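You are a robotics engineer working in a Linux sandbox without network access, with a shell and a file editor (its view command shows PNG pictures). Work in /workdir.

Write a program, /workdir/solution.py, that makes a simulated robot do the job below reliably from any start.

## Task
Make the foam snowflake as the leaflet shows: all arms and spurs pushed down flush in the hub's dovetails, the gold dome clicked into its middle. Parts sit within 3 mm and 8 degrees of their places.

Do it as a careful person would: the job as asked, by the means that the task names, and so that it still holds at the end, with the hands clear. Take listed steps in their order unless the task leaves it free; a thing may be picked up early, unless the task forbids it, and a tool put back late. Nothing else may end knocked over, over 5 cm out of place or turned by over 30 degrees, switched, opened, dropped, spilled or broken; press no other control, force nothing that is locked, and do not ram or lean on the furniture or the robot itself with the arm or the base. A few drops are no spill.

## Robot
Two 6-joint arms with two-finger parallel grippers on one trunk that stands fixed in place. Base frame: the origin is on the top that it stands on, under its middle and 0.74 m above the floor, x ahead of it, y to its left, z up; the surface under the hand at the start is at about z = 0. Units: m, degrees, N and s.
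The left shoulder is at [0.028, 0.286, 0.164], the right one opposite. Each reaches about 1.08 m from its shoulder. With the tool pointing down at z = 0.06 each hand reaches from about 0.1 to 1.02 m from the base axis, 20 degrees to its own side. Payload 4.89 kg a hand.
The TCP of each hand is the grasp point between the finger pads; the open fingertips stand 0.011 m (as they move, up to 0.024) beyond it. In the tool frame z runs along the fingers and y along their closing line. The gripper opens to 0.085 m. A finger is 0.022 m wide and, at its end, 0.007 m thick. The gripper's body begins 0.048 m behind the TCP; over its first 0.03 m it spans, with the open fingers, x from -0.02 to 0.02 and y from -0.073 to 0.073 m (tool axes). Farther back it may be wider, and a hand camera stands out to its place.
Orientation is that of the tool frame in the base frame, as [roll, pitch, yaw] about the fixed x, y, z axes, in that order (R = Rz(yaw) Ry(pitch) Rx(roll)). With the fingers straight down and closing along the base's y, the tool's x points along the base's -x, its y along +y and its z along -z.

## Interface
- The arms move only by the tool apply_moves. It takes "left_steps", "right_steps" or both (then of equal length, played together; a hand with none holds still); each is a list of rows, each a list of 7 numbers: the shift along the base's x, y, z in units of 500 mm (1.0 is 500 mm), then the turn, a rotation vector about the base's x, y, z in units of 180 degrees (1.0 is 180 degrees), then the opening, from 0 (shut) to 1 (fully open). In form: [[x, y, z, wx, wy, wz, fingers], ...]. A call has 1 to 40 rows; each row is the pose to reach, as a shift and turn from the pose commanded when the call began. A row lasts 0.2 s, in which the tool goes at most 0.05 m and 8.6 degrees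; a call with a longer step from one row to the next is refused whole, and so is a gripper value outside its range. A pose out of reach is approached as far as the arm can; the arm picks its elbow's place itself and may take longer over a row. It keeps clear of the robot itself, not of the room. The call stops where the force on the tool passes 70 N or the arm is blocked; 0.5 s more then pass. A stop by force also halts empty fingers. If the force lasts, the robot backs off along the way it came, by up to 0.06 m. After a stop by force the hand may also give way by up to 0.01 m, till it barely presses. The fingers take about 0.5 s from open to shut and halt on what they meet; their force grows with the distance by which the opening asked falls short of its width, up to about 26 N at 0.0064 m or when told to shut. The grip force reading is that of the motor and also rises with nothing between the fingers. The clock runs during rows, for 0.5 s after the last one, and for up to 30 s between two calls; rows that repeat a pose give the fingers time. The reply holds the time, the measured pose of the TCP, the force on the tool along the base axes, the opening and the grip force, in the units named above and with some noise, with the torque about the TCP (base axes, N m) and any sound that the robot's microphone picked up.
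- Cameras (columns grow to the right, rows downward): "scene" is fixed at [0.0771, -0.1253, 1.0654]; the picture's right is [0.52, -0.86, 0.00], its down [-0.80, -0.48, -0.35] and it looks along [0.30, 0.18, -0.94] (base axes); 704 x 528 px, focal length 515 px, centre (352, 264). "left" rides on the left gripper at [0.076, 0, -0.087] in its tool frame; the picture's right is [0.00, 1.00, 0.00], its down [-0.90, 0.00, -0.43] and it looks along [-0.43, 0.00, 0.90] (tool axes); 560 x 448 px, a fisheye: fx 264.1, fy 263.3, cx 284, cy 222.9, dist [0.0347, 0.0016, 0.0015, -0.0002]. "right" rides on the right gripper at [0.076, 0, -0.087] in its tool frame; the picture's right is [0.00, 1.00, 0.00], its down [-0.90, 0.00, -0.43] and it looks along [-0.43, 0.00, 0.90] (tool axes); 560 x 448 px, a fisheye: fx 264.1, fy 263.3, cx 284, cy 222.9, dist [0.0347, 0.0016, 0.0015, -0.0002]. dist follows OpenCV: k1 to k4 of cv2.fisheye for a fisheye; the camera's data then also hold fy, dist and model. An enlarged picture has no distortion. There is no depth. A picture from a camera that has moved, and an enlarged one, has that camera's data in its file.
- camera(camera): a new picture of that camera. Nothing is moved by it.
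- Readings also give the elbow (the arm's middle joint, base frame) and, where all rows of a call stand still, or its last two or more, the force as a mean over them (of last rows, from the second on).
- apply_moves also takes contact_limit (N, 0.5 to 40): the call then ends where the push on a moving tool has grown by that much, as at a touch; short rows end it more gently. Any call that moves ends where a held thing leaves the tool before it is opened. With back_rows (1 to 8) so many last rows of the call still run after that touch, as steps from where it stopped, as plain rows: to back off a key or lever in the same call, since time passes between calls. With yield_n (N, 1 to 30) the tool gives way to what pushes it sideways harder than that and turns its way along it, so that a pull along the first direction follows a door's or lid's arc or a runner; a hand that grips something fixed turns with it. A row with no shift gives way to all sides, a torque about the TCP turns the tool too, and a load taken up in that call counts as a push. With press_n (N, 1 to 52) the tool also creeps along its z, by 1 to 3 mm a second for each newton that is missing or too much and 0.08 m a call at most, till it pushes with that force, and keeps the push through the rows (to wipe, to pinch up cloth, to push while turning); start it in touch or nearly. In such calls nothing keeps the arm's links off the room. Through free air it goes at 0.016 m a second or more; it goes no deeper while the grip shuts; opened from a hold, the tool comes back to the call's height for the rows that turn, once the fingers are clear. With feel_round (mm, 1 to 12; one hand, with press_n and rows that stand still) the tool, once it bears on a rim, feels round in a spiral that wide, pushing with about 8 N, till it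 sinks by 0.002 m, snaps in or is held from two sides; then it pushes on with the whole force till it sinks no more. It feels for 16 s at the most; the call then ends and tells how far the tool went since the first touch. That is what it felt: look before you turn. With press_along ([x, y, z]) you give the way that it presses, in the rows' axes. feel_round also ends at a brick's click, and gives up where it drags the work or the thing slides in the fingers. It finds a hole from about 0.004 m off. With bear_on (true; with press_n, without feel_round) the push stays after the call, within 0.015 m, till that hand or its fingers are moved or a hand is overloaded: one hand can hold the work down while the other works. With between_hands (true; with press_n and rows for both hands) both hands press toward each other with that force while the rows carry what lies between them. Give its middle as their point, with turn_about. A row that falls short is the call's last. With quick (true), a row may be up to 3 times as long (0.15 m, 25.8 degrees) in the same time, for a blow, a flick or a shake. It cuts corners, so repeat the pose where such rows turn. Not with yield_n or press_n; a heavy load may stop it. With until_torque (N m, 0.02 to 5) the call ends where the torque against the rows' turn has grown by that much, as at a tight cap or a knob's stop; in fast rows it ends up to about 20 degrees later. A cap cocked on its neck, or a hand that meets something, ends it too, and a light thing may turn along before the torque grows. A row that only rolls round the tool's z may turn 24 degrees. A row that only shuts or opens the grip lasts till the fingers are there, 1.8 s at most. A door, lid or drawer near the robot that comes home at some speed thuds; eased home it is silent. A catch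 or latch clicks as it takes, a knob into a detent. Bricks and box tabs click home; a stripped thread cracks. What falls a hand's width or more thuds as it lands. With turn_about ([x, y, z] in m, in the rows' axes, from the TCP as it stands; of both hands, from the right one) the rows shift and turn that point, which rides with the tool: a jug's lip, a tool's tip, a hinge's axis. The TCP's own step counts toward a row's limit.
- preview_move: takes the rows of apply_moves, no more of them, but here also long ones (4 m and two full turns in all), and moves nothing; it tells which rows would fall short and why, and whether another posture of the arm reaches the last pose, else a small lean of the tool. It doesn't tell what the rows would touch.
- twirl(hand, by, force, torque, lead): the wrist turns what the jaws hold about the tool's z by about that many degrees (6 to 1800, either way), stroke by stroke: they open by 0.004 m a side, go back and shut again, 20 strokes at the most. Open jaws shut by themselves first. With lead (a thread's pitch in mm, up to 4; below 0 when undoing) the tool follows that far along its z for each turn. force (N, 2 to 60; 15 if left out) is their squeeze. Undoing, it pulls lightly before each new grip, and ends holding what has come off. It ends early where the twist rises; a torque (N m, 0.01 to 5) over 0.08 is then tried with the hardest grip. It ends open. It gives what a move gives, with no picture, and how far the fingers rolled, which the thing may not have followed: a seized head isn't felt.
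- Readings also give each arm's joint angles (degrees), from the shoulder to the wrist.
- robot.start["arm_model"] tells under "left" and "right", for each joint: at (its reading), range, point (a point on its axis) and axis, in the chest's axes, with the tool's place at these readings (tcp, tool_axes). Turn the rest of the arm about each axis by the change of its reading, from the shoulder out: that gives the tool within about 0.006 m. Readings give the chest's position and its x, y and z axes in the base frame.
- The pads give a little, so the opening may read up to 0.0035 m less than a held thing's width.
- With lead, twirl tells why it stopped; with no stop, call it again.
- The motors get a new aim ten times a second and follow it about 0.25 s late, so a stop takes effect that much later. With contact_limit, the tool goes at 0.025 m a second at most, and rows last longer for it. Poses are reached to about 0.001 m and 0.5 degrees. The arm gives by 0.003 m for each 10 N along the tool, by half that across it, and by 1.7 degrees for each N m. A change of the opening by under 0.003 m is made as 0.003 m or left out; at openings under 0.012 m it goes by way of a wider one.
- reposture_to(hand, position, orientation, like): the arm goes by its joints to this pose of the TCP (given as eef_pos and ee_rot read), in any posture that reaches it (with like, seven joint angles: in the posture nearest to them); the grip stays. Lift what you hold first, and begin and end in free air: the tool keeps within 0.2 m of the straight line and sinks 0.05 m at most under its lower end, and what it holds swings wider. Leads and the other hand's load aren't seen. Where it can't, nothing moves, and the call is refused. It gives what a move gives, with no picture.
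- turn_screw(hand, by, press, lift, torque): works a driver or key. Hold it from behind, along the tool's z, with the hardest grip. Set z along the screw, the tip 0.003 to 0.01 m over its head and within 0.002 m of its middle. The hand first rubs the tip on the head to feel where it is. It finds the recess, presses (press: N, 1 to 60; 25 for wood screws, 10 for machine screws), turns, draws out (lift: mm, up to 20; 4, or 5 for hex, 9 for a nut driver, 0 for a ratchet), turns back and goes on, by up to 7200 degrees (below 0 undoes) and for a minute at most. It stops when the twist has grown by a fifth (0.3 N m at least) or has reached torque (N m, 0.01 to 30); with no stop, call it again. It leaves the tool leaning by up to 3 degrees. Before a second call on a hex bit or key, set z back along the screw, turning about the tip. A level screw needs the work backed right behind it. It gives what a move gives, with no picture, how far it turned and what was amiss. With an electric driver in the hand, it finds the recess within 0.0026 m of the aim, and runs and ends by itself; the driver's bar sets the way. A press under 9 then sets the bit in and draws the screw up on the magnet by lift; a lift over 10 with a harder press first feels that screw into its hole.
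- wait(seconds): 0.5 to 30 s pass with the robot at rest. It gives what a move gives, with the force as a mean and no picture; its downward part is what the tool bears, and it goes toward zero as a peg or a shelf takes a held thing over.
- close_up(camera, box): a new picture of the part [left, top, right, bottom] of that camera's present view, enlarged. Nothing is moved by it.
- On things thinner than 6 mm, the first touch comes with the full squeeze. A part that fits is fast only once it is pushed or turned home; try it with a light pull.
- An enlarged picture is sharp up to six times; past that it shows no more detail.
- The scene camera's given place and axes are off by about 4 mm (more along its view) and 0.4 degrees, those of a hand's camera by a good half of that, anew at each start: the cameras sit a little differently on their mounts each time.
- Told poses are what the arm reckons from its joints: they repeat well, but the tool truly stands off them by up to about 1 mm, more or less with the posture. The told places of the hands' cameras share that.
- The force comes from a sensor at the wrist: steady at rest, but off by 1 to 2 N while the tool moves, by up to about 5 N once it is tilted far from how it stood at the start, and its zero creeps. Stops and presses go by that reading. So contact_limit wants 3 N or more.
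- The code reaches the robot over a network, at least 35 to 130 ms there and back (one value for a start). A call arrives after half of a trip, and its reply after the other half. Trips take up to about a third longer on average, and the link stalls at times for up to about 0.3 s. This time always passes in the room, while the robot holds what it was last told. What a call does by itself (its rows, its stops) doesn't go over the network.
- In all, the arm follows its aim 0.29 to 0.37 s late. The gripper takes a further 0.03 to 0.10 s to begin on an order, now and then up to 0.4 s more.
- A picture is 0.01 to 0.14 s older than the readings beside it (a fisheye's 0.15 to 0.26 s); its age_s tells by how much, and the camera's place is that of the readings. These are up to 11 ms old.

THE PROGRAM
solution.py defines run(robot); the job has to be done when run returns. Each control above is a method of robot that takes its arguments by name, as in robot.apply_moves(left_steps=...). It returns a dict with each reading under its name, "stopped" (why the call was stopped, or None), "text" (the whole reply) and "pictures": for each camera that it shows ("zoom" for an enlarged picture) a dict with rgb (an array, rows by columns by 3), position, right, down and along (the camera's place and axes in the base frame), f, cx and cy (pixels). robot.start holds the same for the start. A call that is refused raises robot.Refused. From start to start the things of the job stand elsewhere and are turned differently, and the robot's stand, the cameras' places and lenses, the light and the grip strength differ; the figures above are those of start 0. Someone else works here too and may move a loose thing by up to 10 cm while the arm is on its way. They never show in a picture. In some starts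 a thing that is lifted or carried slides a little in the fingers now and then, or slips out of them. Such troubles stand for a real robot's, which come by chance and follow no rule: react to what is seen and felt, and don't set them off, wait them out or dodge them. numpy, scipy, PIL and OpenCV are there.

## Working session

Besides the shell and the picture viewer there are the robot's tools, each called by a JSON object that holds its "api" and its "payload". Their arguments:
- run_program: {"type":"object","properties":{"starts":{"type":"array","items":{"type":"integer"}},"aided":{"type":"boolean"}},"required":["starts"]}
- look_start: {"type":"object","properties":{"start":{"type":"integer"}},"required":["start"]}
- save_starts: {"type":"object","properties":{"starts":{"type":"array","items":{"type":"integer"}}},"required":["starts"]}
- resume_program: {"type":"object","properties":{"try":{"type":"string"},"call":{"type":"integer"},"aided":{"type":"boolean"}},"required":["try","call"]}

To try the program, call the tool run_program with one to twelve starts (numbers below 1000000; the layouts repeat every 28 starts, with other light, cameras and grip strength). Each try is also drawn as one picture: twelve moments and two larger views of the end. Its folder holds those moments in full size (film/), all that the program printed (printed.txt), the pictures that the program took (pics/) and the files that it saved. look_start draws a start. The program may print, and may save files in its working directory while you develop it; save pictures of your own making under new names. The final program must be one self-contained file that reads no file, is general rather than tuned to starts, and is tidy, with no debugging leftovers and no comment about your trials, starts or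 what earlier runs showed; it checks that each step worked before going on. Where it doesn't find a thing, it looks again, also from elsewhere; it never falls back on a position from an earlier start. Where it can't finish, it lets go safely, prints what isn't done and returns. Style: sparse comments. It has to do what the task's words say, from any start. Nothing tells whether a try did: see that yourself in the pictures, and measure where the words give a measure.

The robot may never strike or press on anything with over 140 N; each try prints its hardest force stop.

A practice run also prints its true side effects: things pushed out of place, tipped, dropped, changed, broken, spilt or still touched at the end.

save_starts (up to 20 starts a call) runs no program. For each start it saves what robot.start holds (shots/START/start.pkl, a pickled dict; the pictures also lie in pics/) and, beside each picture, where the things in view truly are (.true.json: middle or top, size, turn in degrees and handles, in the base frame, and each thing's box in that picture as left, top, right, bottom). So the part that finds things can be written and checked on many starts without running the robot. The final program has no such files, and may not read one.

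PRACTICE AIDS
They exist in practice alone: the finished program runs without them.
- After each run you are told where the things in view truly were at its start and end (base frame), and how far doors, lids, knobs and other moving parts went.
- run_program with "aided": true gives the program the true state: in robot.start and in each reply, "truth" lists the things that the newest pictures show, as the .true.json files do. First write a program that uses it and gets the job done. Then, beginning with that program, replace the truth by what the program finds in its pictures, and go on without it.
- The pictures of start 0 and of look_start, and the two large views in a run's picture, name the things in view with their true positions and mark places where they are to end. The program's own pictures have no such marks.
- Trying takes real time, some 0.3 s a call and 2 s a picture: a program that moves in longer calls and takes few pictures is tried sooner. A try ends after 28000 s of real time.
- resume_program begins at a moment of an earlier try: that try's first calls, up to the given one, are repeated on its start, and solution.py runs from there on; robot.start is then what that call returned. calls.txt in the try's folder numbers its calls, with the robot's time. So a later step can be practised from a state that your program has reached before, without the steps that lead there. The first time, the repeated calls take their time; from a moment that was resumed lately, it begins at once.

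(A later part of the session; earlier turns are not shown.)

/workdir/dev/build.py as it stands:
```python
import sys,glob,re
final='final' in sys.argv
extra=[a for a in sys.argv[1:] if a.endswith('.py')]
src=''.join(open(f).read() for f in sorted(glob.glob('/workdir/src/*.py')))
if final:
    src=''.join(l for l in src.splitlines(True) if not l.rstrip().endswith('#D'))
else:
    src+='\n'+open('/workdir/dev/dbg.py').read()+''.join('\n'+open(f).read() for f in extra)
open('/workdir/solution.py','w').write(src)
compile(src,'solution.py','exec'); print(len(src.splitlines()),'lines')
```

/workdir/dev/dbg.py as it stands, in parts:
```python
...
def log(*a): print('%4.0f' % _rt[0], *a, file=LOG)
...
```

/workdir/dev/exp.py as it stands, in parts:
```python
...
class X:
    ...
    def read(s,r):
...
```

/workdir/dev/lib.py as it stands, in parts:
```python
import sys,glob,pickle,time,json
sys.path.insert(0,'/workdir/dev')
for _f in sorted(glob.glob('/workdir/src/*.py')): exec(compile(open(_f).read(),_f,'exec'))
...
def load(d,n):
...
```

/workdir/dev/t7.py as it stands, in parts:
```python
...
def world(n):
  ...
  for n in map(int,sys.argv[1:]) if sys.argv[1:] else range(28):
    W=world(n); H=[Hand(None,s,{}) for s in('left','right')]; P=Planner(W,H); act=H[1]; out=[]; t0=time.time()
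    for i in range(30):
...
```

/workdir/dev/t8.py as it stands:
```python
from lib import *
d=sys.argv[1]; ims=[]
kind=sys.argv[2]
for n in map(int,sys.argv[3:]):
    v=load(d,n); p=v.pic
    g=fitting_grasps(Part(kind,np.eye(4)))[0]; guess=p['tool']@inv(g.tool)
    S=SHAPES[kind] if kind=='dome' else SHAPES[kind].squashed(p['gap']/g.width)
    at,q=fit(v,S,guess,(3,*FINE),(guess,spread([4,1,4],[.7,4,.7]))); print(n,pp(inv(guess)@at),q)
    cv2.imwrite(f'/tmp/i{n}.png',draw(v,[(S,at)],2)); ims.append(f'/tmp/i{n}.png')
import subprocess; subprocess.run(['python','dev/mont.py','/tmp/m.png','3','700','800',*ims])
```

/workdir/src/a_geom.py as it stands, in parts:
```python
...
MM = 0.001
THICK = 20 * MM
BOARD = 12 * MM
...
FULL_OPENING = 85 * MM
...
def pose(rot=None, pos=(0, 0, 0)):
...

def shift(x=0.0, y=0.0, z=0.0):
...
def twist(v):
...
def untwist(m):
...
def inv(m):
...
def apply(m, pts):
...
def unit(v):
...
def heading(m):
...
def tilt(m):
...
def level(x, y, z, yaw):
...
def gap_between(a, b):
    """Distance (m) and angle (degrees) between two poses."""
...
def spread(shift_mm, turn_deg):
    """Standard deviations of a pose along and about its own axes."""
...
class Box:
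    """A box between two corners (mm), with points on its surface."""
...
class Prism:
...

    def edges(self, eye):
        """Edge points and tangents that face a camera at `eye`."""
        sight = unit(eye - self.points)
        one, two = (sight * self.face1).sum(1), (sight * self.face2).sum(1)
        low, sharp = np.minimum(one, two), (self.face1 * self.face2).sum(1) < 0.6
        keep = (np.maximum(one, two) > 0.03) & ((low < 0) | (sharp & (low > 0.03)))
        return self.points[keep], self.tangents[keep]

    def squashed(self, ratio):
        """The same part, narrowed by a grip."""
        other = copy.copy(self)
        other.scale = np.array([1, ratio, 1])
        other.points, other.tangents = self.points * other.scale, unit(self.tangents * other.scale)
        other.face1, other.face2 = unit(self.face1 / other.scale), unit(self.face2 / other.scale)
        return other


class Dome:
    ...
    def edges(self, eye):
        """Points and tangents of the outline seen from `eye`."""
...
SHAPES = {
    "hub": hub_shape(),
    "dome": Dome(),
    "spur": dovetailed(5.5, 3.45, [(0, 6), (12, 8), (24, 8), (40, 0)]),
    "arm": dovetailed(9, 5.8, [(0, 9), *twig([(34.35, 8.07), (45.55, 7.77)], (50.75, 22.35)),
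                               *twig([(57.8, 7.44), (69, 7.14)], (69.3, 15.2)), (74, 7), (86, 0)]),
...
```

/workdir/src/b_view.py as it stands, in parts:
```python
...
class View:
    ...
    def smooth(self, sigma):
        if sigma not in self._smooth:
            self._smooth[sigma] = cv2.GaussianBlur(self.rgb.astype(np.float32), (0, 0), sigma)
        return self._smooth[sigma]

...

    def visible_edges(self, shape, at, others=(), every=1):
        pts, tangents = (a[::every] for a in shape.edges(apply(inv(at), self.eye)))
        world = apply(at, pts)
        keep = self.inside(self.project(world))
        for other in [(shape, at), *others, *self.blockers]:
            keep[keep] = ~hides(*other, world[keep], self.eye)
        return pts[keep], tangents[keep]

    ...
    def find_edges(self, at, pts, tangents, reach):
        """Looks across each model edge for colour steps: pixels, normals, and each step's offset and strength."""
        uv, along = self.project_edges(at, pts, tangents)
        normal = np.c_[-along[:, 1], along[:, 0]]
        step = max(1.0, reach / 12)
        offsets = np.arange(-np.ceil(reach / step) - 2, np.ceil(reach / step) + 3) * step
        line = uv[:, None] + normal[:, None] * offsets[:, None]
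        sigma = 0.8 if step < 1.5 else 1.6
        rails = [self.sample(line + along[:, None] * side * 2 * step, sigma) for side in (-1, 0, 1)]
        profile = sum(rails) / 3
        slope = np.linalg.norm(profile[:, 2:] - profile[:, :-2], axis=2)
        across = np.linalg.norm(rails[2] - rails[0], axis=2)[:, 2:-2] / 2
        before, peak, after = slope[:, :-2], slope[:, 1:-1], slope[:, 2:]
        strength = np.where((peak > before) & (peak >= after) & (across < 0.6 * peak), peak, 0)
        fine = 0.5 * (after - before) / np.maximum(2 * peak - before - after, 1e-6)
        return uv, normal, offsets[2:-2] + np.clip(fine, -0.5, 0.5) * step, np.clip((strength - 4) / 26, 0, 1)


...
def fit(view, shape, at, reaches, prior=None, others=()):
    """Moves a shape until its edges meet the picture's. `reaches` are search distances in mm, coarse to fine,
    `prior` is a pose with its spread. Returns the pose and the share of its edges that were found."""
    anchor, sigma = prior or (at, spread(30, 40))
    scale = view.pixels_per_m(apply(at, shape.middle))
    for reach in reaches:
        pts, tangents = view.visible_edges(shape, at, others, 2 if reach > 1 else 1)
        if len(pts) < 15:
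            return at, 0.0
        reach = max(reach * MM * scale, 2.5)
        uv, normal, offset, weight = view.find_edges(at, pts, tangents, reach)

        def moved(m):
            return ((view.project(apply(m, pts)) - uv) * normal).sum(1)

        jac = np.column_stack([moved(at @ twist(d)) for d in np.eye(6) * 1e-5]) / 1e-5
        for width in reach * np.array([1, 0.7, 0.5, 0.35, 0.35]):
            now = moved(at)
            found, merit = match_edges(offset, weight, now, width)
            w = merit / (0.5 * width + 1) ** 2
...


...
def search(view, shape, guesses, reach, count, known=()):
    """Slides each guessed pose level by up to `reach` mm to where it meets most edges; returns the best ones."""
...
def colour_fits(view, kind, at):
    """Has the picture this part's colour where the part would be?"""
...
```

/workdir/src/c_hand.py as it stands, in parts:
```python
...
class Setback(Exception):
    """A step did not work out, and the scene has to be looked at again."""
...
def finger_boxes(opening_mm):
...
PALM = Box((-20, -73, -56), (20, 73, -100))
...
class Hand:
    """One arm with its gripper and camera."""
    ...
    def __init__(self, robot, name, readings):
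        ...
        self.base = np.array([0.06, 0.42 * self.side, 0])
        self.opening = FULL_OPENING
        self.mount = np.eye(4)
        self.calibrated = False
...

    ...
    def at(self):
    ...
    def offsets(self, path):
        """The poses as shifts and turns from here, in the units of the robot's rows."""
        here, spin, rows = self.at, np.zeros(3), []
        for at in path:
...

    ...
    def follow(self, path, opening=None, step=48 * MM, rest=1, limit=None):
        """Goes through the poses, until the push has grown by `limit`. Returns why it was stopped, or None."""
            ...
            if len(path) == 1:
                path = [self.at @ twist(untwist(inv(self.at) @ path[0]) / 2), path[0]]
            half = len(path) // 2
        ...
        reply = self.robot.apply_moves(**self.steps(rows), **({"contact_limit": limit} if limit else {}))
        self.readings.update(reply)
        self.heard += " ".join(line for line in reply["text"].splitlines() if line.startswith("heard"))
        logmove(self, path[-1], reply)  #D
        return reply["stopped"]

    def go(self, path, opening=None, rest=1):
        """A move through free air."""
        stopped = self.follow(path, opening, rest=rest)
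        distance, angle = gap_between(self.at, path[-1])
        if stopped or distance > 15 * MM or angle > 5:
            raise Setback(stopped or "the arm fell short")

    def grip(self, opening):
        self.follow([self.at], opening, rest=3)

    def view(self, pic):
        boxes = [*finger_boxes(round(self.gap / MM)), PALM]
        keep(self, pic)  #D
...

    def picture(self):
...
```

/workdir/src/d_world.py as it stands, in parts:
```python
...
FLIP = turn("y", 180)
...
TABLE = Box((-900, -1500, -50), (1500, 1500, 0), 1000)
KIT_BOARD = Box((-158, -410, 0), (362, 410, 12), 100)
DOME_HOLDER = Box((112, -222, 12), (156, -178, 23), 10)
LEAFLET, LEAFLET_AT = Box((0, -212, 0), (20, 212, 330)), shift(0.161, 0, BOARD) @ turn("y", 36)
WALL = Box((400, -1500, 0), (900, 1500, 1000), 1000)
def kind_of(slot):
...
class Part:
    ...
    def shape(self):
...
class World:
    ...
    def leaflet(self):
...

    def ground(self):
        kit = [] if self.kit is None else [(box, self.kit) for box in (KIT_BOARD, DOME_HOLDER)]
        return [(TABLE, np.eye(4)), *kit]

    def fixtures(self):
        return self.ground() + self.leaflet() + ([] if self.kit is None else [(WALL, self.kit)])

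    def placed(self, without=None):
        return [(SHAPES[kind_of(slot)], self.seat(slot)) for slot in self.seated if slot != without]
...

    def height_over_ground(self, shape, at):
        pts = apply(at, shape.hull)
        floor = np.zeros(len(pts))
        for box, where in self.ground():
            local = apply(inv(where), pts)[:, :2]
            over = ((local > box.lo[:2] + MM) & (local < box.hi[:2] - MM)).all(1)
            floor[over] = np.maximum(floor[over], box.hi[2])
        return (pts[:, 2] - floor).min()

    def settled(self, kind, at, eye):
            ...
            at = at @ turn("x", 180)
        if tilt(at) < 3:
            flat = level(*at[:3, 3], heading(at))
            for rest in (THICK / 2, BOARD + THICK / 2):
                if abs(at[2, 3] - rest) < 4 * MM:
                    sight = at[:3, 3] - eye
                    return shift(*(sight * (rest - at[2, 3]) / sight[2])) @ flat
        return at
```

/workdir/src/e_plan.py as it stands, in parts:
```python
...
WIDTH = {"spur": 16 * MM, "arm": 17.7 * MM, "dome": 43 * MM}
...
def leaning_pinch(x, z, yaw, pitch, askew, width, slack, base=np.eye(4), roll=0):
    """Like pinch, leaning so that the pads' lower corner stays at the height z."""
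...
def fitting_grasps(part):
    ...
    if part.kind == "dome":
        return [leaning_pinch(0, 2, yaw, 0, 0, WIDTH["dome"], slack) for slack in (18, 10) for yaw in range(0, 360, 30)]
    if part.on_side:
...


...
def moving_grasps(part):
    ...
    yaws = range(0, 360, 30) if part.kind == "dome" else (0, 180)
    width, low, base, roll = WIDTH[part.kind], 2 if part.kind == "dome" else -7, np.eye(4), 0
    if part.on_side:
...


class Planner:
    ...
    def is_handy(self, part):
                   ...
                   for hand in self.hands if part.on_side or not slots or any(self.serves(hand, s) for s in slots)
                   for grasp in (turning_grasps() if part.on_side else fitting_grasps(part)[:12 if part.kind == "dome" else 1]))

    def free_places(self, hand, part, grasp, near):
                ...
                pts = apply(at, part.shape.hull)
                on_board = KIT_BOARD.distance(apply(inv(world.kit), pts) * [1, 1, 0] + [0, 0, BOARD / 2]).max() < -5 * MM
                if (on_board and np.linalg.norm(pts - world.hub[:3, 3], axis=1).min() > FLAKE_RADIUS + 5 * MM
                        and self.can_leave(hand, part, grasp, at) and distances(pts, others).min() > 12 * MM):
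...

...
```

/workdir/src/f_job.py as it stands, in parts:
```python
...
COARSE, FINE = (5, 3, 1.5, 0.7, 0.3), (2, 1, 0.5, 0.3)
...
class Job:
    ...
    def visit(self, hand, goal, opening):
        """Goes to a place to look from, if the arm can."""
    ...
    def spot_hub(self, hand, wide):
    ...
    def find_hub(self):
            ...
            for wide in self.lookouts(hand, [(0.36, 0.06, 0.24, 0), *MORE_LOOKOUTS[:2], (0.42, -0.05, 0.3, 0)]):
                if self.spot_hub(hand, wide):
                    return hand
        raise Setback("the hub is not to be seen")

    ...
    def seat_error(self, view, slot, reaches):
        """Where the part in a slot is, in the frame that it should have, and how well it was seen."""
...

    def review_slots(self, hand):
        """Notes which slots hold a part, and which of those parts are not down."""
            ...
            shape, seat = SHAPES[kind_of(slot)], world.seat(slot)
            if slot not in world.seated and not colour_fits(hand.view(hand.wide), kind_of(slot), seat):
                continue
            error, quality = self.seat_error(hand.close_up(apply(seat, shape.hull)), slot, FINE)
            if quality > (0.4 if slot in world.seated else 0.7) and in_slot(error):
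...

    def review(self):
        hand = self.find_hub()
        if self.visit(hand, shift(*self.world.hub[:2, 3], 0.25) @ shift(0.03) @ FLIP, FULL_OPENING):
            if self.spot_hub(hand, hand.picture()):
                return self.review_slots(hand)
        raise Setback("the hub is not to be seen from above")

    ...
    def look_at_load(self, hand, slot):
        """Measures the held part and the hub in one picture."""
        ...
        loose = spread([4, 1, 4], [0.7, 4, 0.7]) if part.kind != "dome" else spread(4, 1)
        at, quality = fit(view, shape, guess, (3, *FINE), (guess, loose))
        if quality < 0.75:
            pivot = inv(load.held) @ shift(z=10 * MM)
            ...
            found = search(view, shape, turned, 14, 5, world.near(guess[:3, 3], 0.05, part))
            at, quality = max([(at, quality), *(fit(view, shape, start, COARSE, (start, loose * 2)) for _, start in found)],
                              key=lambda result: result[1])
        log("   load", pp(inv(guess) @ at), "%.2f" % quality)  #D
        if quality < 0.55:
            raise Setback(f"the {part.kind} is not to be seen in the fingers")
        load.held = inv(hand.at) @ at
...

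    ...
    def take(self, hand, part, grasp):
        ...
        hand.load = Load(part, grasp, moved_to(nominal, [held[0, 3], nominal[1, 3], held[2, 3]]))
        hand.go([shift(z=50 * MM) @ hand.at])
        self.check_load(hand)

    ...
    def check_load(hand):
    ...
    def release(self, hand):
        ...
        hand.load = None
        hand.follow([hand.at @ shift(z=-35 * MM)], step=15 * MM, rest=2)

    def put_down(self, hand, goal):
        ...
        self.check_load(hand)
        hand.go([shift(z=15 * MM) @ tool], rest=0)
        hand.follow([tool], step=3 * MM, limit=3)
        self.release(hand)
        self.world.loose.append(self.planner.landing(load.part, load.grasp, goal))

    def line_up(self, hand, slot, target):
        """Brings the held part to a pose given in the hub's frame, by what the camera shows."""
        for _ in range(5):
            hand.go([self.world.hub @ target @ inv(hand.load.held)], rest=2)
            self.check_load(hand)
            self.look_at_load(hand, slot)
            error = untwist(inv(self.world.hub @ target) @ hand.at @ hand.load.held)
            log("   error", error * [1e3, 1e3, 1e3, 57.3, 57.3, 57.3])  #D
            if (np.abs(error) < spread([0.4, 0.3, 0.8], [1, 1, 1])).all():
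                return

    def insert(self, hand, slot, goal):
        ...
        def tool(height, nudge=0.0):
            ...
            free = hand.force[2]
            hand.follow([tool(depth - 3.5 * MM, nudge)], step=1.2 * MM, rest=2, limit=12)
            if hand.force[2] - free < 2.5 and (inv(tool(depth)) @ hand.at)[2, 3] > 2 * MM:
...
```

View /tmp/m.png

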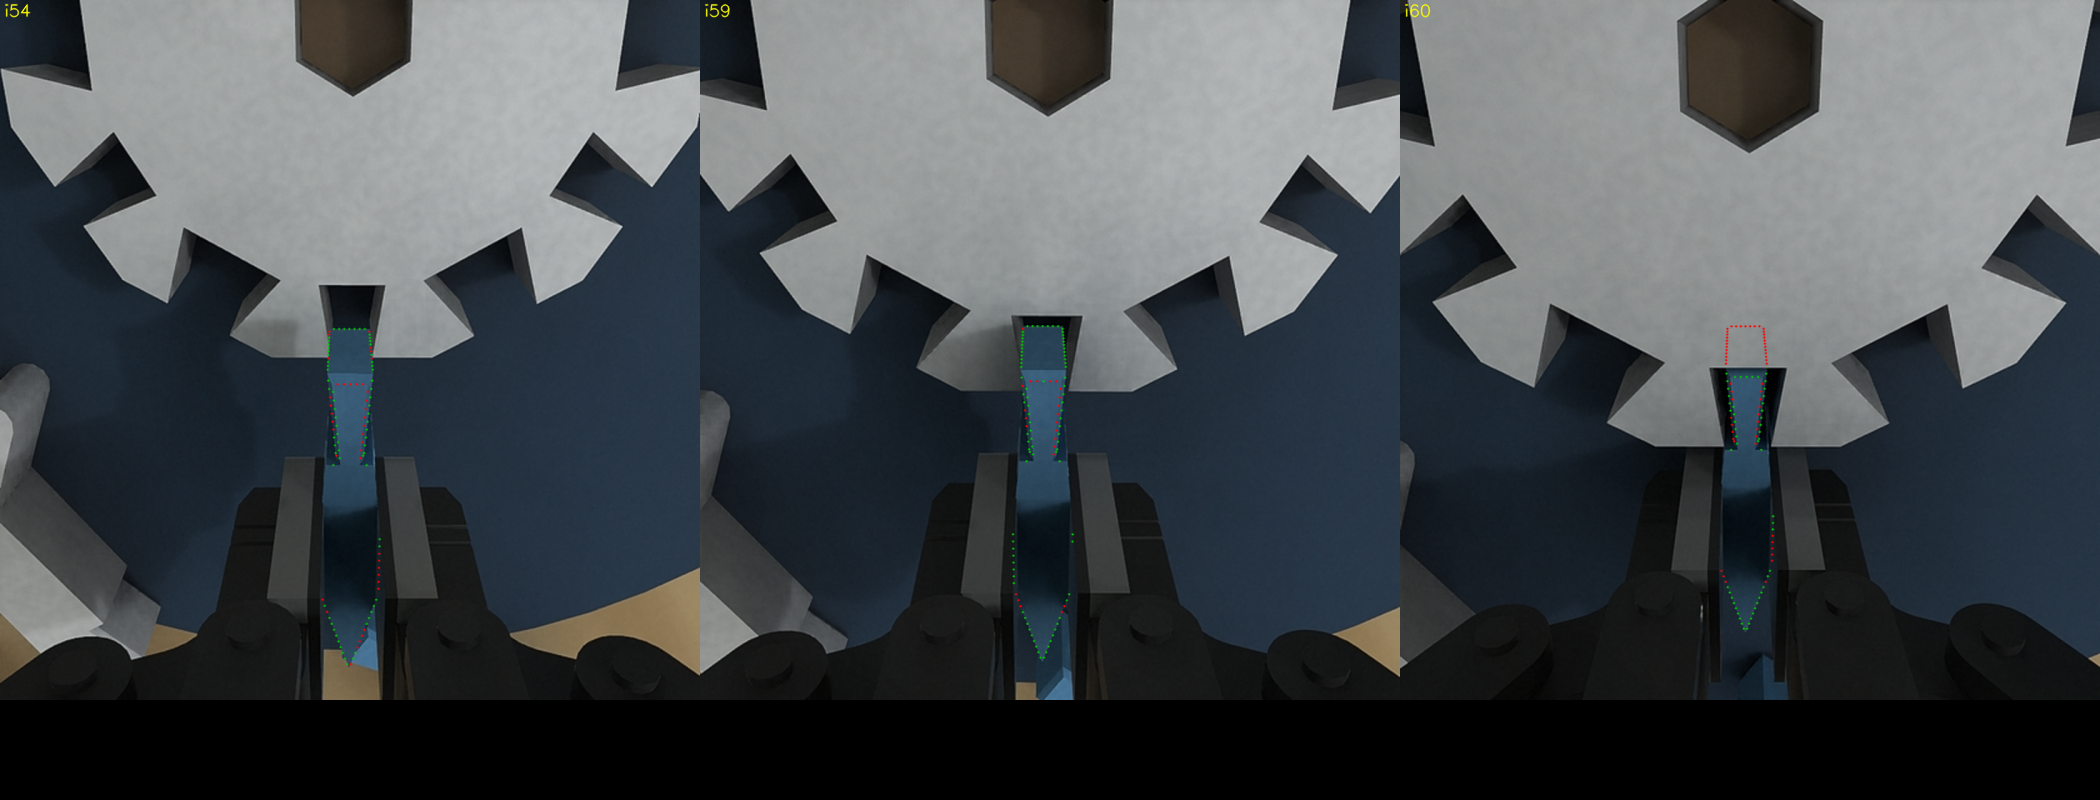

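```bash
cd /workdir; cat > dev/e13.py <<'EOF'
def run(robot):
    R=dict(robot.wait(seconds=.5)); h=Hand(robot,'right',R)
    h.go([shift(.4,-.1,.15)@FLIP],0,rest=3)
    cmd=h.at[:3,3].copy()
    def mv(d,n=1,rest=2,**k):
        nonlocal cmd
        d=np.array(d)*MM; rows=[[*(d*(i+1)/n/.5),0,0,0,0] for i in range(n)]; rows+=rows[-1:]*rest
        R.update(robot.apply_moves(right_steps=[[float(v) for v in r] for r in rows],**k)); cmd=cmd+d
        return (h.at[:3,3]-cmd)*1000
    for name,seq,k in (('zero',[(0,0,0)]*5,{}),('z.1',[(0,0,-.1)]*8,{}),('z1',[(0,0,-1)]*10,{}),('z+-1',[(0,0,1),(0,0,-1)]*5,{}),('y.3',[(0,.3,0)]*10,{}),('z5',[(0,0,-5),(0,0,5)]*6,dict(n=4)),('z5lim',[(0,0,-5),(0,0,5)]*6,dict(n=4,contact_limit=12)),('z5rest',[(0,0,-5),(0,0,5)]*4,dict(n=4,rest=10))):
        e=np.array([mv(d,**k) for d in seq]); log(name); log(e.T.round(1))
EOF
python dev/build.py dev/e13.py
```

```text
1488 lines
```

{"api": "resume_program", "payload": {"try": "012_start22", "call": 4}}

```text
start 22: the program ran to its end; ended at 144 s after 77 calls; force stops 0; side effects: none; picture: runs/013_start22/film.png
truly, at the start (base frame, m): snowflake arm middle [0.474, 0.342, 0.022], turned -127.0 degrees; snowflake spur middle [0.427, 0.115, 0.022], turned 119.0 degrees; snowflake arm middle [0.318, -0.328, 0.022], turned -163.0 degrees; snowflake spur middle [0.247, 0.01, 0.022], turned 105.0 degrees; snowflake arm middle [0.367, 0.281, 0.022], turned 85.0 degrees; snowflake spur middle [0.235, 0.094, 0.022], turned 122.0 degrees; snowflake arm middle [0.429, -0.136, 0.022], turned 28.0 degrees; snowflake spur middle [0.301, -0.198, 0.022], turned 112.0 degrees; snowflake arm middle [0.495, 0.021, 0.022], turned -88.0 degrees; snowflake spur middle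 [0.241, -0.115, 0.022], turned -105.0 degrees; snowflake arm middle [0.174, -0.283, 0.01], turned 85.0 degrees; snowflake spur middle [0.309, -0.116, 0.022], turned 59.0 degrees; centre dome middle [0.511, -0.22, 0.029], turned -90.0 degrees; snowflake leaflet middle [0.636, -0.02, 0.145], turned -90.0 degrees; snowflake kit board middle [0.479, -0.02, 0.012], turned -90.0 degrees; snowflake hub middle [0.377, -0.02, 0.022], turned -90.0 degrees
truly, at the end (base frame, m): snowflake arm middle [0.474, 0.342, 0.022], turned -127.0 degrees; snowflake spur middle [0.427, 0.115, 0.022], turned 119.0 degrees; snowflake arm middle [0.318, -0.328, 0.022], turned -163.0 degrees; snowflake spur middle [0.247, 0.01, 0.022], turned 105.0 degrees; snowflake arm middle [0.367, 0.281, 0.022], turned 85.0 degrees; snowflake spur middle [0.235, 0.094, 0.022], turned 122.0 degrees; snowflake arm middle [0.429, -0.136, 0.022], turned 28.0 degrees; snowflake spur middle [0.301, -0.198, 0.022], turned 112.0 degrees; snowflake arm middle [0.495, 0.021, 0.022], turned -88.0 degrees; snowflake spur middle [0.241, -0.115, 0.022], turned -105.0 degrees; snowflake arm middle [0.174, -0.283, 0.01], turned 85.0 degrees; snowflake spur middle [0.309, -0.116, 0.022], turned 59.0 degrees; centre dome middle [0.511, -0.22, 0.029], turned -90.0 degrees; snowflake hub middle [0.377, -0.02, 0.022], turned -90.0 degrees; snowflake kit board middle [0.479, -0.02, 0.012], turned -90.0 degrees; snowflake leaflet middle [0.636, -0.02, 0.145], turned -90.0 degrees
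```

```bash
cd /workdir; cat runs/013_start22/log.txt
```

```text
  12    mv r [ 399.7 -100.5  150. ] err [ 0.3 -0.5  0.   0.1  0.1 -0.1] F [-0.2  1.   0.1] gap 0.0 
  12 zero
  12 [[ 0.  -0.1 -0.1 -0.1 -0.1]
 [ 0.   0.   0.   0.   0. ]
 [ 0.   0.   0.   0.   0. ]]
  12 z.1
  12 [[-0.1 -0.1 -0.1 -0.1 -0.1  0.2  0.2  0.2]
 [ 0.   0.   0.   0.   0.   0.1  0.1  0.1]
 [ 0.1  0.2  0.3  0.4  0.5 -0.3 -0.2 -0.1]]
  12 z1
  12 [[ 0.3  0.2  0.2  0.1  0.   0.1  0.1  0.2  0.1  0.1]
 [ 0.1  0.   0.1  0.2  0.   0.1  0.1  0.1  0.1  0.1]
 [-0.2 -0.3 -0.2 -0.2 -0.2 -0.2 -0.2 -0.3 -0.4 -0.6]]
  12 z+-1
  12 [[ 0.2  0.2  0.2  0.2  0.2  0.2  0.2  0.2  0.2  0.2]
 [ 0.1  0.1  0.1  0.1  0.1  0.1  0.1  0.1  0.1  0.1]
 [-0.5  0.4 -0.6  0.4 -0.6  0.4 -0.6  0.4 -0.6  0.4]]
  12 y.3
  12 [[ 0.2  0.3  0.3  0.3  0.4  0.4  0.4  0.4  0.2  0.2]
 [-0.2  0.5  0.2 -0.1  0.7  0.4  0.1 -0.2  0.6  0.3]
 [ 0.4 -0.5 -0.5 -0.5  0.5  0.5  0.5  0.5  0.3  0.3]]
  12 z5
  12 [[ 0.2  0.1  0.   0.4  0.2  0.4  0.2  0.3  0.2  0.1  0.2  0.4]
 [-0.1  0.1 -0.1 -0.3 -0.3 -0.1 -0.1 -0.1  0.  -0.2  0.  -0.1]
 [-0.1  0.3 -0.5 -0.1  0.5  0.4 -0.3 -0.1  0.6 -0.3  0.1 -0.2]]
  12 z5lim
  12 [[ 0.2  0.   1.   0.9  0.8  0.8  0.6  0.5  0.6  0.6  0.4  0.4]
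 [ 0.1  0.1 -0.4 -0.1 -0.1 -0.1 -0.2 -0.1  0.1  0.  -0.4  0. ]
 [ 0.3 -0.4  0.5 -0.3  0.5 -0.6  0.4  0.3 -0.2 -0.   0.3 -0.4]]
  12 z5rest
  12 [[ 0.3  0.3  0.2  0.2  0.3  0.2  0.8  0.9]
 [ 0.1  0.   0.  -0.1  0.   0.2 -0.1 -0.1]
 [ 0.2 -0.  -0.2 -0.4 -0.1  0.1 -0.   0.6]]
```

```bash
cd /workdir; cat > dev/sub.py <<'EOF'
def sub(f,*pairs):
    f='/workdir/src/'+f; s=open(f).read()
    for a,b in zip(pairs[::2],pairs[1::2]):
        assert s.count(a)==1,(s.count(a),a)
        s=s.replace(a,b)
    open(f,'w').write(s)
EOF
cat > /tmp/p.py <<'EOF'
import sys; sys.path.insert(0,'/workdir/dev')
from sub import sub
sub('a_geom.py','''    def edges(self, eye):
        """Edge points and tangents that face a camera at `eye`."""''','''    def edges(self, eye, faint=False):
        """Edge points and tangents that face a camera at `eye`; the bevels' creases count as faint."""''',
'(self.face1 * self.face2).sum(1) < 0.6','(self.face1 * self.face2).sum(1) < (0.85 if faint else 0.3)',
'''    def edges(self, eye):
        """Points and''','''    def edges(self, eye, faint=False):
        """Points and''',
'''        other.face1, other.face2 = unit(self.face1 / other.scale), unit(self.face2 / other.scale)
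''','''        other.face1, other.face2 = unit(self.face1 / other.scale), unit(self.face2 / other.scale)
''')
sub('b_view.py','''            self._smooth[sigma] = cv2.GaussianBlur(self.rgb.astype(np.float32), (0, 0), sigma)''',
'''            self._smooth[sigma] = cv2.GaussianBlur(self.rgb.astype(np.float32), (0, 0), sigma)''',
'others=(), every=1):','others=(), every=1, faint=False):','apply(inv(at), self.eye)))','apply(inv(at), self.eye), faint))',
'''        slope = np.linalg.norm(profile[:, 2:] - profile[:, :-2], axis=2)
        across = np.linalg.norm(rails[2] - rails[0], axis=2)[:, 2:-2] / 2
''','''        slope = np.linalg.norm(profile[:, 2:] - profile[:, :-2], axis=2)
        across = np.linalg.norm(rails[2] - rails[0], axis=2)[:, 2:-2] / 2
        gain = 130 / (profile[:, 2:-2].mean(2) + 40)
''','np.clip((strength - 4) / 26, 0, 1)','np.clip((strength - 3) * gain / 26, 0, 1)',
'2 if reach > 1 else 1)','2 if reach > 1 else 1, faint=reach < 2)')
sub('c_hand.py','''        self.opening = FULL_OPENING
''','''        self.aim = self.at
        self.opening = FULL_OPENING
''','here, spin, rows = self.at, np.zeros(3), []','here, spin, rows = self.aim, np.zeros(3), []',
'"""The poses as shifts and turns from here, in','"""The poses as shifts and turns from the commanded one, in',
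'[self.at @ twist(untwist(inv(self.at) @ path[0]) / 2), path[0]]','[self.aim @ twist(untwist(inv(self.aim) @ path[0]) / 2), path[0]]',
'''        self.readings.update(reply)
''','''        self.readings.update(reply)
        self.aim = self.at if reply["stopped"] else path[-1]
''','''        """A move through free air."""
        stopped = self.follow(path, opening, rest=rest)
        distance, angle = gap_between(self.at, path[-1])
''','''        """A move through free air, after which the commanded pose lies within half a motor step of the measured one."""
        stopped = self.follow(path, opening, rest=rest)
        at, half_step = self.at, spread(0.55, 0.5)
        lag = np.r_[self.aim[:3, 3] - at[:3, 3], untwist(self.aim @ inv(at))[3:]]
        lag = twist(np.clip(lag, -half_step, half_step))
        self.aim = pose(lag[:3, :3] @ at[:3, :3], at[:3, 3] + lag[:3, 3])
        distance, angle = gap_between(at, path[-1])
''','self.follow([self.at], opening, rest=3)','self.follow([self.aim], opening, rest=3)',
'finger_boxes(round(self.gap / MM)), PALM]','finger_boxes(max(round(self.gap / MM) - 2, 0)), PALM]')
sub('d_world.py','Box((112, -222, 12), (156, -178, 23), 10)','Box((112, -222, 12), (156, -178, 22), 10)',
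'''    def ground(self):
        kit = [] if self.kit is None else [(box, self.kit) for box in (KIT_BOARD, DOME_HOLDER)]
        return [(TABLE, np.eye(4)), *kit]

    def fixtures(self):
        return self.ground() + self.leaflet() + ([] if self.kit is None else [(WALL, self.kit)])
''','''    def fixtures(self):
        kit = [] if self.kit is None else [(box, self.kit) for box in (KIT_BOARD, DOME_HOLDER, WALL)]
        return [(TABLE, np.eye(4)), *kit, *self.leaflet()]
''','''    def height_over_ground(self, shape, at):
        pts = apply(at, shape.hull)
        floor = np.zeros(len(pts))
        for box, where in self.ground():
            local = apply(inv(where), pts)[:, :2]
            over = ((local > box.lo[:2] + MM) & (local < box.hi[:2] - MM)).all(1)
            floor[over] = np.maximum(floor[over], box.hi[2])
        return (pts[:, 2] - floor).min()
''','''    def over_board(self, pts, margin):
        local = apply(inv(self.kit), pts)[:, :2]
        return ((local > KIT_BOARD.lo[:2] + margin) & (local < KIT_BOARD.hi[:2] - margin)).all(1)

    def height_over_ground(self, shape, at):
        pts = apply(at, shape.hull)
        return (pts[:, 2] - BOARD * self.over_board(pts, 2 * MM)).min()
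''','''        if tilt(at) < 3:
            flat = level(*at[:3, 3], heading(at))
            for rest in (THICK / 2, BOARD + THICK / 2):
                if abs(at[2, 3] - rest) < 4 * MM:
                    sight = at[:3, 3] - eye
                    return shift(*(sight * (rest - at[2, 3]) / sight[2])) @ flat
        return at
''','''        flat, sight = level(*at[:3, 3], heading(at)), at[:3, 3] - eye
        height = self.height_over_ground(SHAPES[kind], flat)
        if tilt(at) < 3 and abs(height) < (14 if kind == "dome" else 4) * MM:
            return shift(*(-sight * height / sight[2])) @ flat
        return at
''')
sub('e_plan.py','leaning_pinch(0, 2, yaw, 0, 0, WIDTH["dome"], slack) for slack in (18, 10) for yaw in range(0, 360, 30)','leaning_pinch(0, 3, yaw, 0, 0, WIDTH["dome"], slack) for slack in (18, 9) for yaw in range(0, 360, 15)',
'2 if part.kind == "dome" else -7','3 if part.kind == "dome" else -7','[:12 if part.kind','[:24 if part.kind',
'''                on_board = KIT_BOARD.distance(apply(inv(world.kit), pts) * [1, 1, 0] + [0, 0, BOARD / 2]).max() < -5 * MM
                if (on_board and np''','''                if (world.over_board(pts, 5 * MM).all()
                        and np''')
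sub('f_job.py','''            if slot not in world.seated and not colour_fits(hand.view(hand.wide), kind_of(slot), seat):
                continue
''','''            if slot not in world.seated and self.seat_error(wide, slot, FINE)[1] < 0.4:
                continue
''','def review_slots(self, hand):','def review_slots(self, hand, wide):',
'''        hand = self.find_hub()
        if self.visit(hand, shift(*self.world.hub[:2, 3], 0.25) @ shift(0.03) @ FLIP, FULL_OPENING):
            if self.spot_hub(hand, hand.picture()):
                return self.review_slots(hand)
        raise''','''        for search_first in (self.world.hub is None, True):
            if search_first:
                self.find_hub()
            hand = self.active
            if self.visit(hand, shift(*self.world.hub[:2, 3], 0.25) @ shift(0.05) @ FLIP, FULL_OPENING):
                wide = hand.picture()
                if self.spot_hub(hand, wide):
                    return self.review_slots(hand, wide)
        raise''','''                if self.spot_hub(hand, wide):
                    return hand
''','''                if self.spot_hub(hand, wide):
                    return
''',
'''        at, quality = fit(view, shape, guess, (3, *FINE), (guess, loose))
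        if quality < 0.75:''','''        others = [(SHAPES["hub"], world.hub)]
        at, quality = fit(view, shape, guess, (3, *FINE), (guess, loose), others)
        if quality < 0.7:''',
'''            at, quality = max([(at, quality), *(fit(view, shape, start, COARSE, (start, loose * 2)) for _, start in found)],
                              key=lambda result: result[1])
''','''            for _, start in found:
                other, score = fit(view, shape, start, COARSE, (start, loose * 2), others)
                if score > quality + 0.1:
                    at, quality = other, score
''','if quality < 0.55:\n            raise Setback(f"the {part.kind} is not to be seen in','if quality < 0.45:\n            raise Setback(f"the {part.kind} is not to be seen in',
'''        hand.go([shift(z=15 * MM) @ tool], rest=0)
        hand.follow([tool], step=3 * MM, limit=3)
''','''        hand.follow([tool], step=3 * MM, limit=4)
''','''        for _ in range(5):
            hand.go([self.world.hub @ target @ inv(hand.load.held)], rest=2)
            self.check_load(hand)
            self.look_at_load(hand, slot)
            error = untwist(inv(self.world.hub @ target) @ hand.at @ hand.load.held)
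''','''        for _ in range(4):
            hand.go([self.world.hub @ target @ inv(hand.load.held)], rest=2)
            self.check_load(hand)
            self.look_at_load(hand, slot)
            error = untwist(inv(self.world.hub @ target) @ hand.aim @ hand.load.held)
''','spread([0.4, 0.3, 0.8], [1, 1, 1])','spread([0.8, 0.6, 1.2], 1.5)',
'hand.follow([tool(depth - 3.5 * MM, nudge)]','hand.follow([tool(depth + 1.5 * MM, nudge), tool(depth - 3.5 * MM, nudge)]',
'hand.go([shift(z=50 * MM) @ hand.at])','hand.go([shift(z=50 * MM) @ hand.aim])',
'hand.follow([hand.at @ shift(z=-35 * MM)]','hand.follow([hand.aim @ shift(z=-35 * MM)]')
EOF
python /tmp/p.py; sed -i 's/finger_boxes(round(p\[.gap.\]\/MM))/finger_boxes(max(round(p["gap"]\/MM)-2,0))/' dev/lib.py; sed -i 's/Hand(None,s,{})/Hand(None,s,{s+"_ee_rot":[180,0,180],s+"_eef_pos":[.4,0,.3]})/' dev/t7.py; python dev/t8.py runs/012_start22 spur 54 59 110; python dev/build.py
```

```text
54 [-0.24 -0.   -0.24] rpy [0.18 0.09 0.03] 0.7333333492279053
59 [-0.02  0.04 -0.4 ] rpy [0.17 0.07 0.04] 0.8933333158493042
110 [ 0.08 -0.51  0.93] rpy [-0.1   0.18 -0.04] 0.8589568138122559
1483 lines
```

{"api": "run_program", "payload": {"starts": [22]}}

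```text
start 22: the program ran to its end; ended at 619 s after 398 calls; force stops 0; side effects: none; picture: runs/014_start22/film.png
truly, at the start (base frame, m): snowflake arm middle [0.474, 0.342, 0.022], turned -127.0 degrees; snowflake spur middle [0.427, 0.115, 0.022], turned 119.0 degrees; snowflake arm middle [0.318, -0.328, 0.022], turned -163.0 degrees; snowflake spur middle [0.247, 0.01, 0.022], turned 105.0 degrees; snowflake arm middle [0.367, 0.281, 0.022], turned 85.0 degrees; snowflake spur middle [0.235, 0.094, 0.022], turned 122.0 degrees; snowflake arm middle [0.429, -0.136, 0.022], turned 28.0 degrees; snowflake spur middle [0.301, -0.198, 0.022], turned 112.0 degrees; snowflake arm middle [0.495, 0.021, 0.022], turned -88.0 degrees; snowflake spur middle [0.241, -0.115, 0.022], turned -105.0 degrees; snowflake arm middle [0.174, -0.283, 0.01], turned 85.0 degrees; snowflake spur middle [0.309, -0.116, 0.022], turned 59.0 degrees; centre dome middle [0.511, -0.22, 0.029], turned -90.0 degrees; snowflake leaflet middle [0.636, -0.02, 0.145], turned -90.0 degrees; snowflake kit board middle [0.479, -0.02, 0.012], turned -90.0 degrees; snowflake hub middle [0.377, -0.02, 0.022], turned -90.0 degrees
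truly, at the end (base frame, m): snowflake arm middle [0.458, -0.066, 0.022], turned -30.0 degrees; snowflake spur middle [0.412, -0.08, 0.022], turned -62.0 degrees; snowflake arm middle [0.376, -0.112, 0.022], turned -92.0 degrees; snowflake spur middle [0.447, -0.02, 0.022], turned -2.0 degrees; snowflake arm middle [0.458, 0.025, 0.022], turned 28.0 degrees; snowflake spur middle [0.308, -0.02, 0.022], turned -180.0 degrees; snowflake arm middle [0.298, 0.028, 0.022], turned 148.0 degrees; snowflake spur middle [0.343, 0.04, 0.022], turned 120.0 degrees; snowflake arm middle [0.296, -0.066, 0.022], turned -151.0 degrees; snowflake spur middle [0.342, -0.079, 0.022], turned -120.0 degrees; snowflake arm middle [0.378, 0.074, 0.022], turned 90.0 degrees; snowflake spur middle [0.412, 0.04, 0.022], turned 60.0 degrees; centre dome middle [0.377, -0.019, 0.038], turned -60.0 degrees
Looking again: the spur is not between the fingers.
The snowflake is complete.
```

View /workdir/runs/014_start22/film.png

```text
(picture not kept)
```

```bash
cd /workdir; cat > dev/sum.py <<'EOF'
import sys,re,glob
import numpy as np
def nums(s): return [float(x) for x in re.findall(r'-?\d+\.?\d*(?:e-?\d+)?',s)]
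for d in sys.argv[1:]:
    L=open(d+'/log.txt').read().splitlines()
    q={k:[] for k in('load','hub','again','identify')}; ev=[]; fmax=0; seats=[]
    for i,l in enumerate(L):
        w=l.split()
        if len(w)<2: continue
        if w[1] in('load','hub','again') and 'found' not in l: q[w[1]].append(float(w[-1]))
        if w[1]=='PLAN': ev.append(('%s%s%s'%(w[2][0],w[3][0].upper(),re.search(r'slot (\w+)',l).group(1).replace('None','>')+('F' if not ' roll 0 ' in l else ''))))
        if w[1]=='SETBACK': ev.append('\n   !!%s line %d: %s\n  '%(w[0],i+1,' '.join(w[2:])[:70]))
        if w[1]=='preview': ev.append('(pv)')
        if w[1]=='note': ev.append('{%s}'%' '.join(w[2:]))
        if w[1]=='survey' and not l.endswith('missing []'): ev.append('<missing %s>'%l.split('missing')[1])
        if w[1]=='mv':
            F=nums(re.search(r'F \[(.*?)\]',l).group(1)); fmax=max(fmax,np.linalg.norm(F))
            if 'stopped' in l: ev.append('*')
            if 'heard' in l: ev.append('~'+l.split('heard:')[1].strip())
    print(d.split('/')[-1],'t',L[-1].split()[0],'Fmax %.0f'%fmax,' '.join('%s %.2f/%.2f'%(k,min(v),np.median(v)) for k,v in q.items() if v)); print('  ',' '.join(ev))
EOF
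python dev/sum.py runs/014_start22; grep -v "   pic" runs/014_start22/log.txt | grep -B7 "SETBACK" | cut -c1-170;  grep -v "   pic" runs/014_start22/log.txt | tail -48 | cut -c1-150
```

```text
014_start22 t 619 Fmax 7 load 0.62/0.82 hub 0.82/0.89 again 0.86/0.97
   rS2 rS8 * rS4 lS0 lS10 
   !!213 line 217: the spur is not between the fingers
   lS6 lS10 lA7 * * rA5 rA9 * lA1 * * lA11 * * rA> rA3 rD12 * ~snap
 200 PLAN left spur [427.23 114.81  22.  ] rpy [  0.     0.   118.73] slot 10 lean 0 roll 0 
 205    mv l [424.2 118.7  99.5] err [0.13 0.78 0.09 0.3  0.3  0.23] F [-0.1 -0.3 -0.4] gap 45.2 
 205    again spur [ 0.34 -0.85 -0.19] rpy [0.05 0.25 0.14] 0.98
 207    mv l [424.9 119.5  69.5] err [0.04 0.59 0.09 0.3  0.3  0.37] F [-0.3  0.  -0.3] gap 30.0 
 209    mv l [425.6 119.7  39.6] err [ 0.21 -0.12 -0.01  0.3   0.3   0.37] F [-0.6  0.   0.2] gap 30.0 
 211    mv l [425.6 119.6  39.6] err [ 0.29 -0.07 -0.01  0.3   0.3   0.37] F [-0.7  0.2  0.7] gap 0.0 
 213    mv l [425.6 119.6  39.6] err [ 0.29 -0.07 -0.01  0.3   0.3   0.37] F [-0.5  0.   0.5] gap 30.0 
 213 SETBACK the spur is not between the fingers
 575    hub [376.82 -20.09  22.05] rpy [-0.15 -0.06  0.11] 0.90
 575    seat 3 [ 0.55 -0.17  0.75] rpy [-0.05  0.48 -0.43] 0.95
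 575 PLAN right dome [ 512.14 -219.3    30.  ] rpy [ 0.    0.   -0.01] slot 12 lean 0 roll 0 
 579    mv r [ 512.5 -219.1  107.8] err [-0.36  0.2   0.05  0.1  -0.3   0.19] F [-0.8  0.7  0.5] gap 61.5 
 579    again dome [-2.59 -0.97  2.82] rpy [0.02 0.05 0.01] 0.86
 580    mv r [ 510.6 -220.1   78.1] err [ 0.17  0.17 -0.25  0.1  -0.2   0.2 ] F [-0.8  0.8 -0.1] gap 61.5 
 583    mv r [ 510.6 -220.2   48.1] err [ 0.17  0.07 -0.25  0.1  -0.3   0.2 ] F [-1.4  0.5  0.7] gap 61.5 
 584    mv r [ 510.6 -220.2   48.2] err [ 0.17  0.07 -0.35  0.1  -0.3   0.2 ] F [-1.4  0.4  0.9] gap 44.0 
 586    mv r [ 510.7 -220.1   97.4] err [ 0.07  0.17  0.45  0.1  -0.3   0.2 ] F [-1.4  1.2 -0.7] gap 44.0 
 588    mv r [375.8 -20.   98.2] err [0.83 0.38 0.05 0.14 0.08 0.11] F [-0.2 -0.1 -0.6] gap 44.0 
 590    mv r [376.5 -19.7  82.3] err [ 0.07  0.33 -0.05  0.14 -0.02  0.11] F [-0.8 -0.1 -0.3] gap 44.0 
 590    load [-0.94 -0.33  1.15] rpy [ 0.03  0.57 -0.01] 0.96
 590    hub [376.8  -20.2   21.74] rpy [-0.16  0.    0.07] 0.94
 591    mv r [377.3 -18.9  69. ] err [-0.36  0.42 -0.2   0.03 -0.11  0.08] F [-1.4 -0.2  0.3] gap 44.0 
 591    load [-0.32  0.17  0.23] rpy [ 0.09  0.38 -0.01] 0.92
 591    hub [376.74 -20.09  21.9 ] rpy [-0.17  0.03  0.1 ] 0.94
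 591    error [-0.32  0.04  0.07  0.08  0.35 -0.03]
 594    mv r [376.9 -19.2  62.6] err [ 0.31  0.39  0.63  0.16 -0.06  0.12] F [-2.7 -0.6 -0.6] gap 44.0 
 595    mv r [377.1 -19.6  58.3] err [ 0.3  -0.05 -1.07  0.16 -0.16  0.12] F [-1.8 -1.5  3.1] gap 44.0 
 595    load [ 0.1   0.31 -0.03] rpy [-0.21  0.48  0.  ] 0.97
 595    hub [376.75 -19.84  21.72] rpy [-0.16  0.03  0.15] 0.95
 595    in [-0.28 -0.02  1.71] rpy [-0.37  0.32 -0.17]
 598    mv r [377.  -19.6  58.4] err [ 0.38 -0.   -1.17  0.16 -0.16  0.12] F [ 0.1 -0.2 -0.4] gap 51.2 
 599    mv r [377.  -19.7  92.2] err [-0.06 -0.23  0.04  0.16 -0.16  0.12] F [-1.3  0.2 -0.3] gap 51.2 
 599    hub [376.96 -20.32  21.7 ] rpy [-0.17  0.04  0.15] 0.94
 599    seat 12 [-0.11 -0.08  1.47] rpy [ 0.12  0.14 -0.  ] 0.95
 601    mv r [376.5 -19.8 108. ] err [ 0.26  0.56  0.02  0.1  -0.4   0.  ] F [-1.7  0.  -0.4] gap 0.0 
 606    mv r [377.3 -19.5  77.3] err [ -0.59   0.41 -13.28   0.1   -0.5    0.  ] F [-1.2 -0.3  1.4] gap 0.0 stopped in row 23 (right hand): the force 
 607    mv r [377.1 -20.2 117.5] err [-0.06 -0.09  0.52 -0.3   0.1   0.  ] F [-0.8  0.  -0.1] gap 0.0 
 609    mv r [377.2 -20.3 117.4] err [-0.1  -0.23  0.62 -0.3   0.2   0.  ] F [-0.7  0.  -0.1] gap 50.5 
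 609    hub [376.64 -20.14  21.9 ] rpy [-0.15  0.02  0.16] 0.95
 609    seat 12 [-0.45 -0.37  0.58] rpy [ 0.09  0.13 -0.  ] 0.96
 612    mv r [426.1 -20.1 249.8] err [ 0.54  0.04  0.2  -0.2   0.2   0.  ] F [-0.6  0.5 -0.6] gap 85.3 
 612    hub [376.64 -20.49  22.44] rpy [-0.14  0.06  0.16] 0.91
 612    seat 0 [-0.3   0.    0.76] rpy [ 0.73  0.56 -1.82] 0.88
 612    seat 1 [ 0.1  -0.35 -0.11] rpy [ 0.11  0.03 -2.11] 0.94
 612    seat 2 [-0.54 -0.12  0.66] rpy [-0.03  0.51  0.17] 0.84
 612    seat 3 [ 0.81 -0.11 -0.06] rpy [ 0.05 -0.04 -0.48] 0.93
 612    seat 4 [-0.7  -0.16  1.06] rpy [-0.13  0.79 -0.18] 0.82
 612    seat 5 [ 0.21 -0.34 -0.4 ] rpy [-0.06 -0.16 -2.25] 0.91
 612    seat 6 [-0.14 -0.08  1.34] rpy [-0.84  1.53  0.36] 0.81
 612    seat 7 [ 0.92 -0.08  0.14] rpy [-0.1  -0.04 -0.53] 0.86
 612    seat 8 [ 0.21 -0.26 -0.07] rpy [-0.01  0.17 -0.11] 0.76
 612    seat 9 [ 0.33 -0.32 -0.1 ] rpy [-0.02  0.02 -2.03] 0.92
 612    seat 10 [ 0.25 -0.4   0.82] rpy [ 0.09  0.63 -1.5 ] 0.76
 612    seat 11 [ 0.77 -0.19 -0.35] rpy [-0.02  0.01 -0.52] 0.92
 612    seat 12 [-0.13 -0.08 -0.05] rpy [ 0.02 -0.01 -0.  ] 1.00
 619    mv r [ 349.8 -600.5  339.8] err [ 0.2 -0.5  0.2 -0.4  0.2 -0.1] F [-1.2  0.1 -1. ] gap 85.3 
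```

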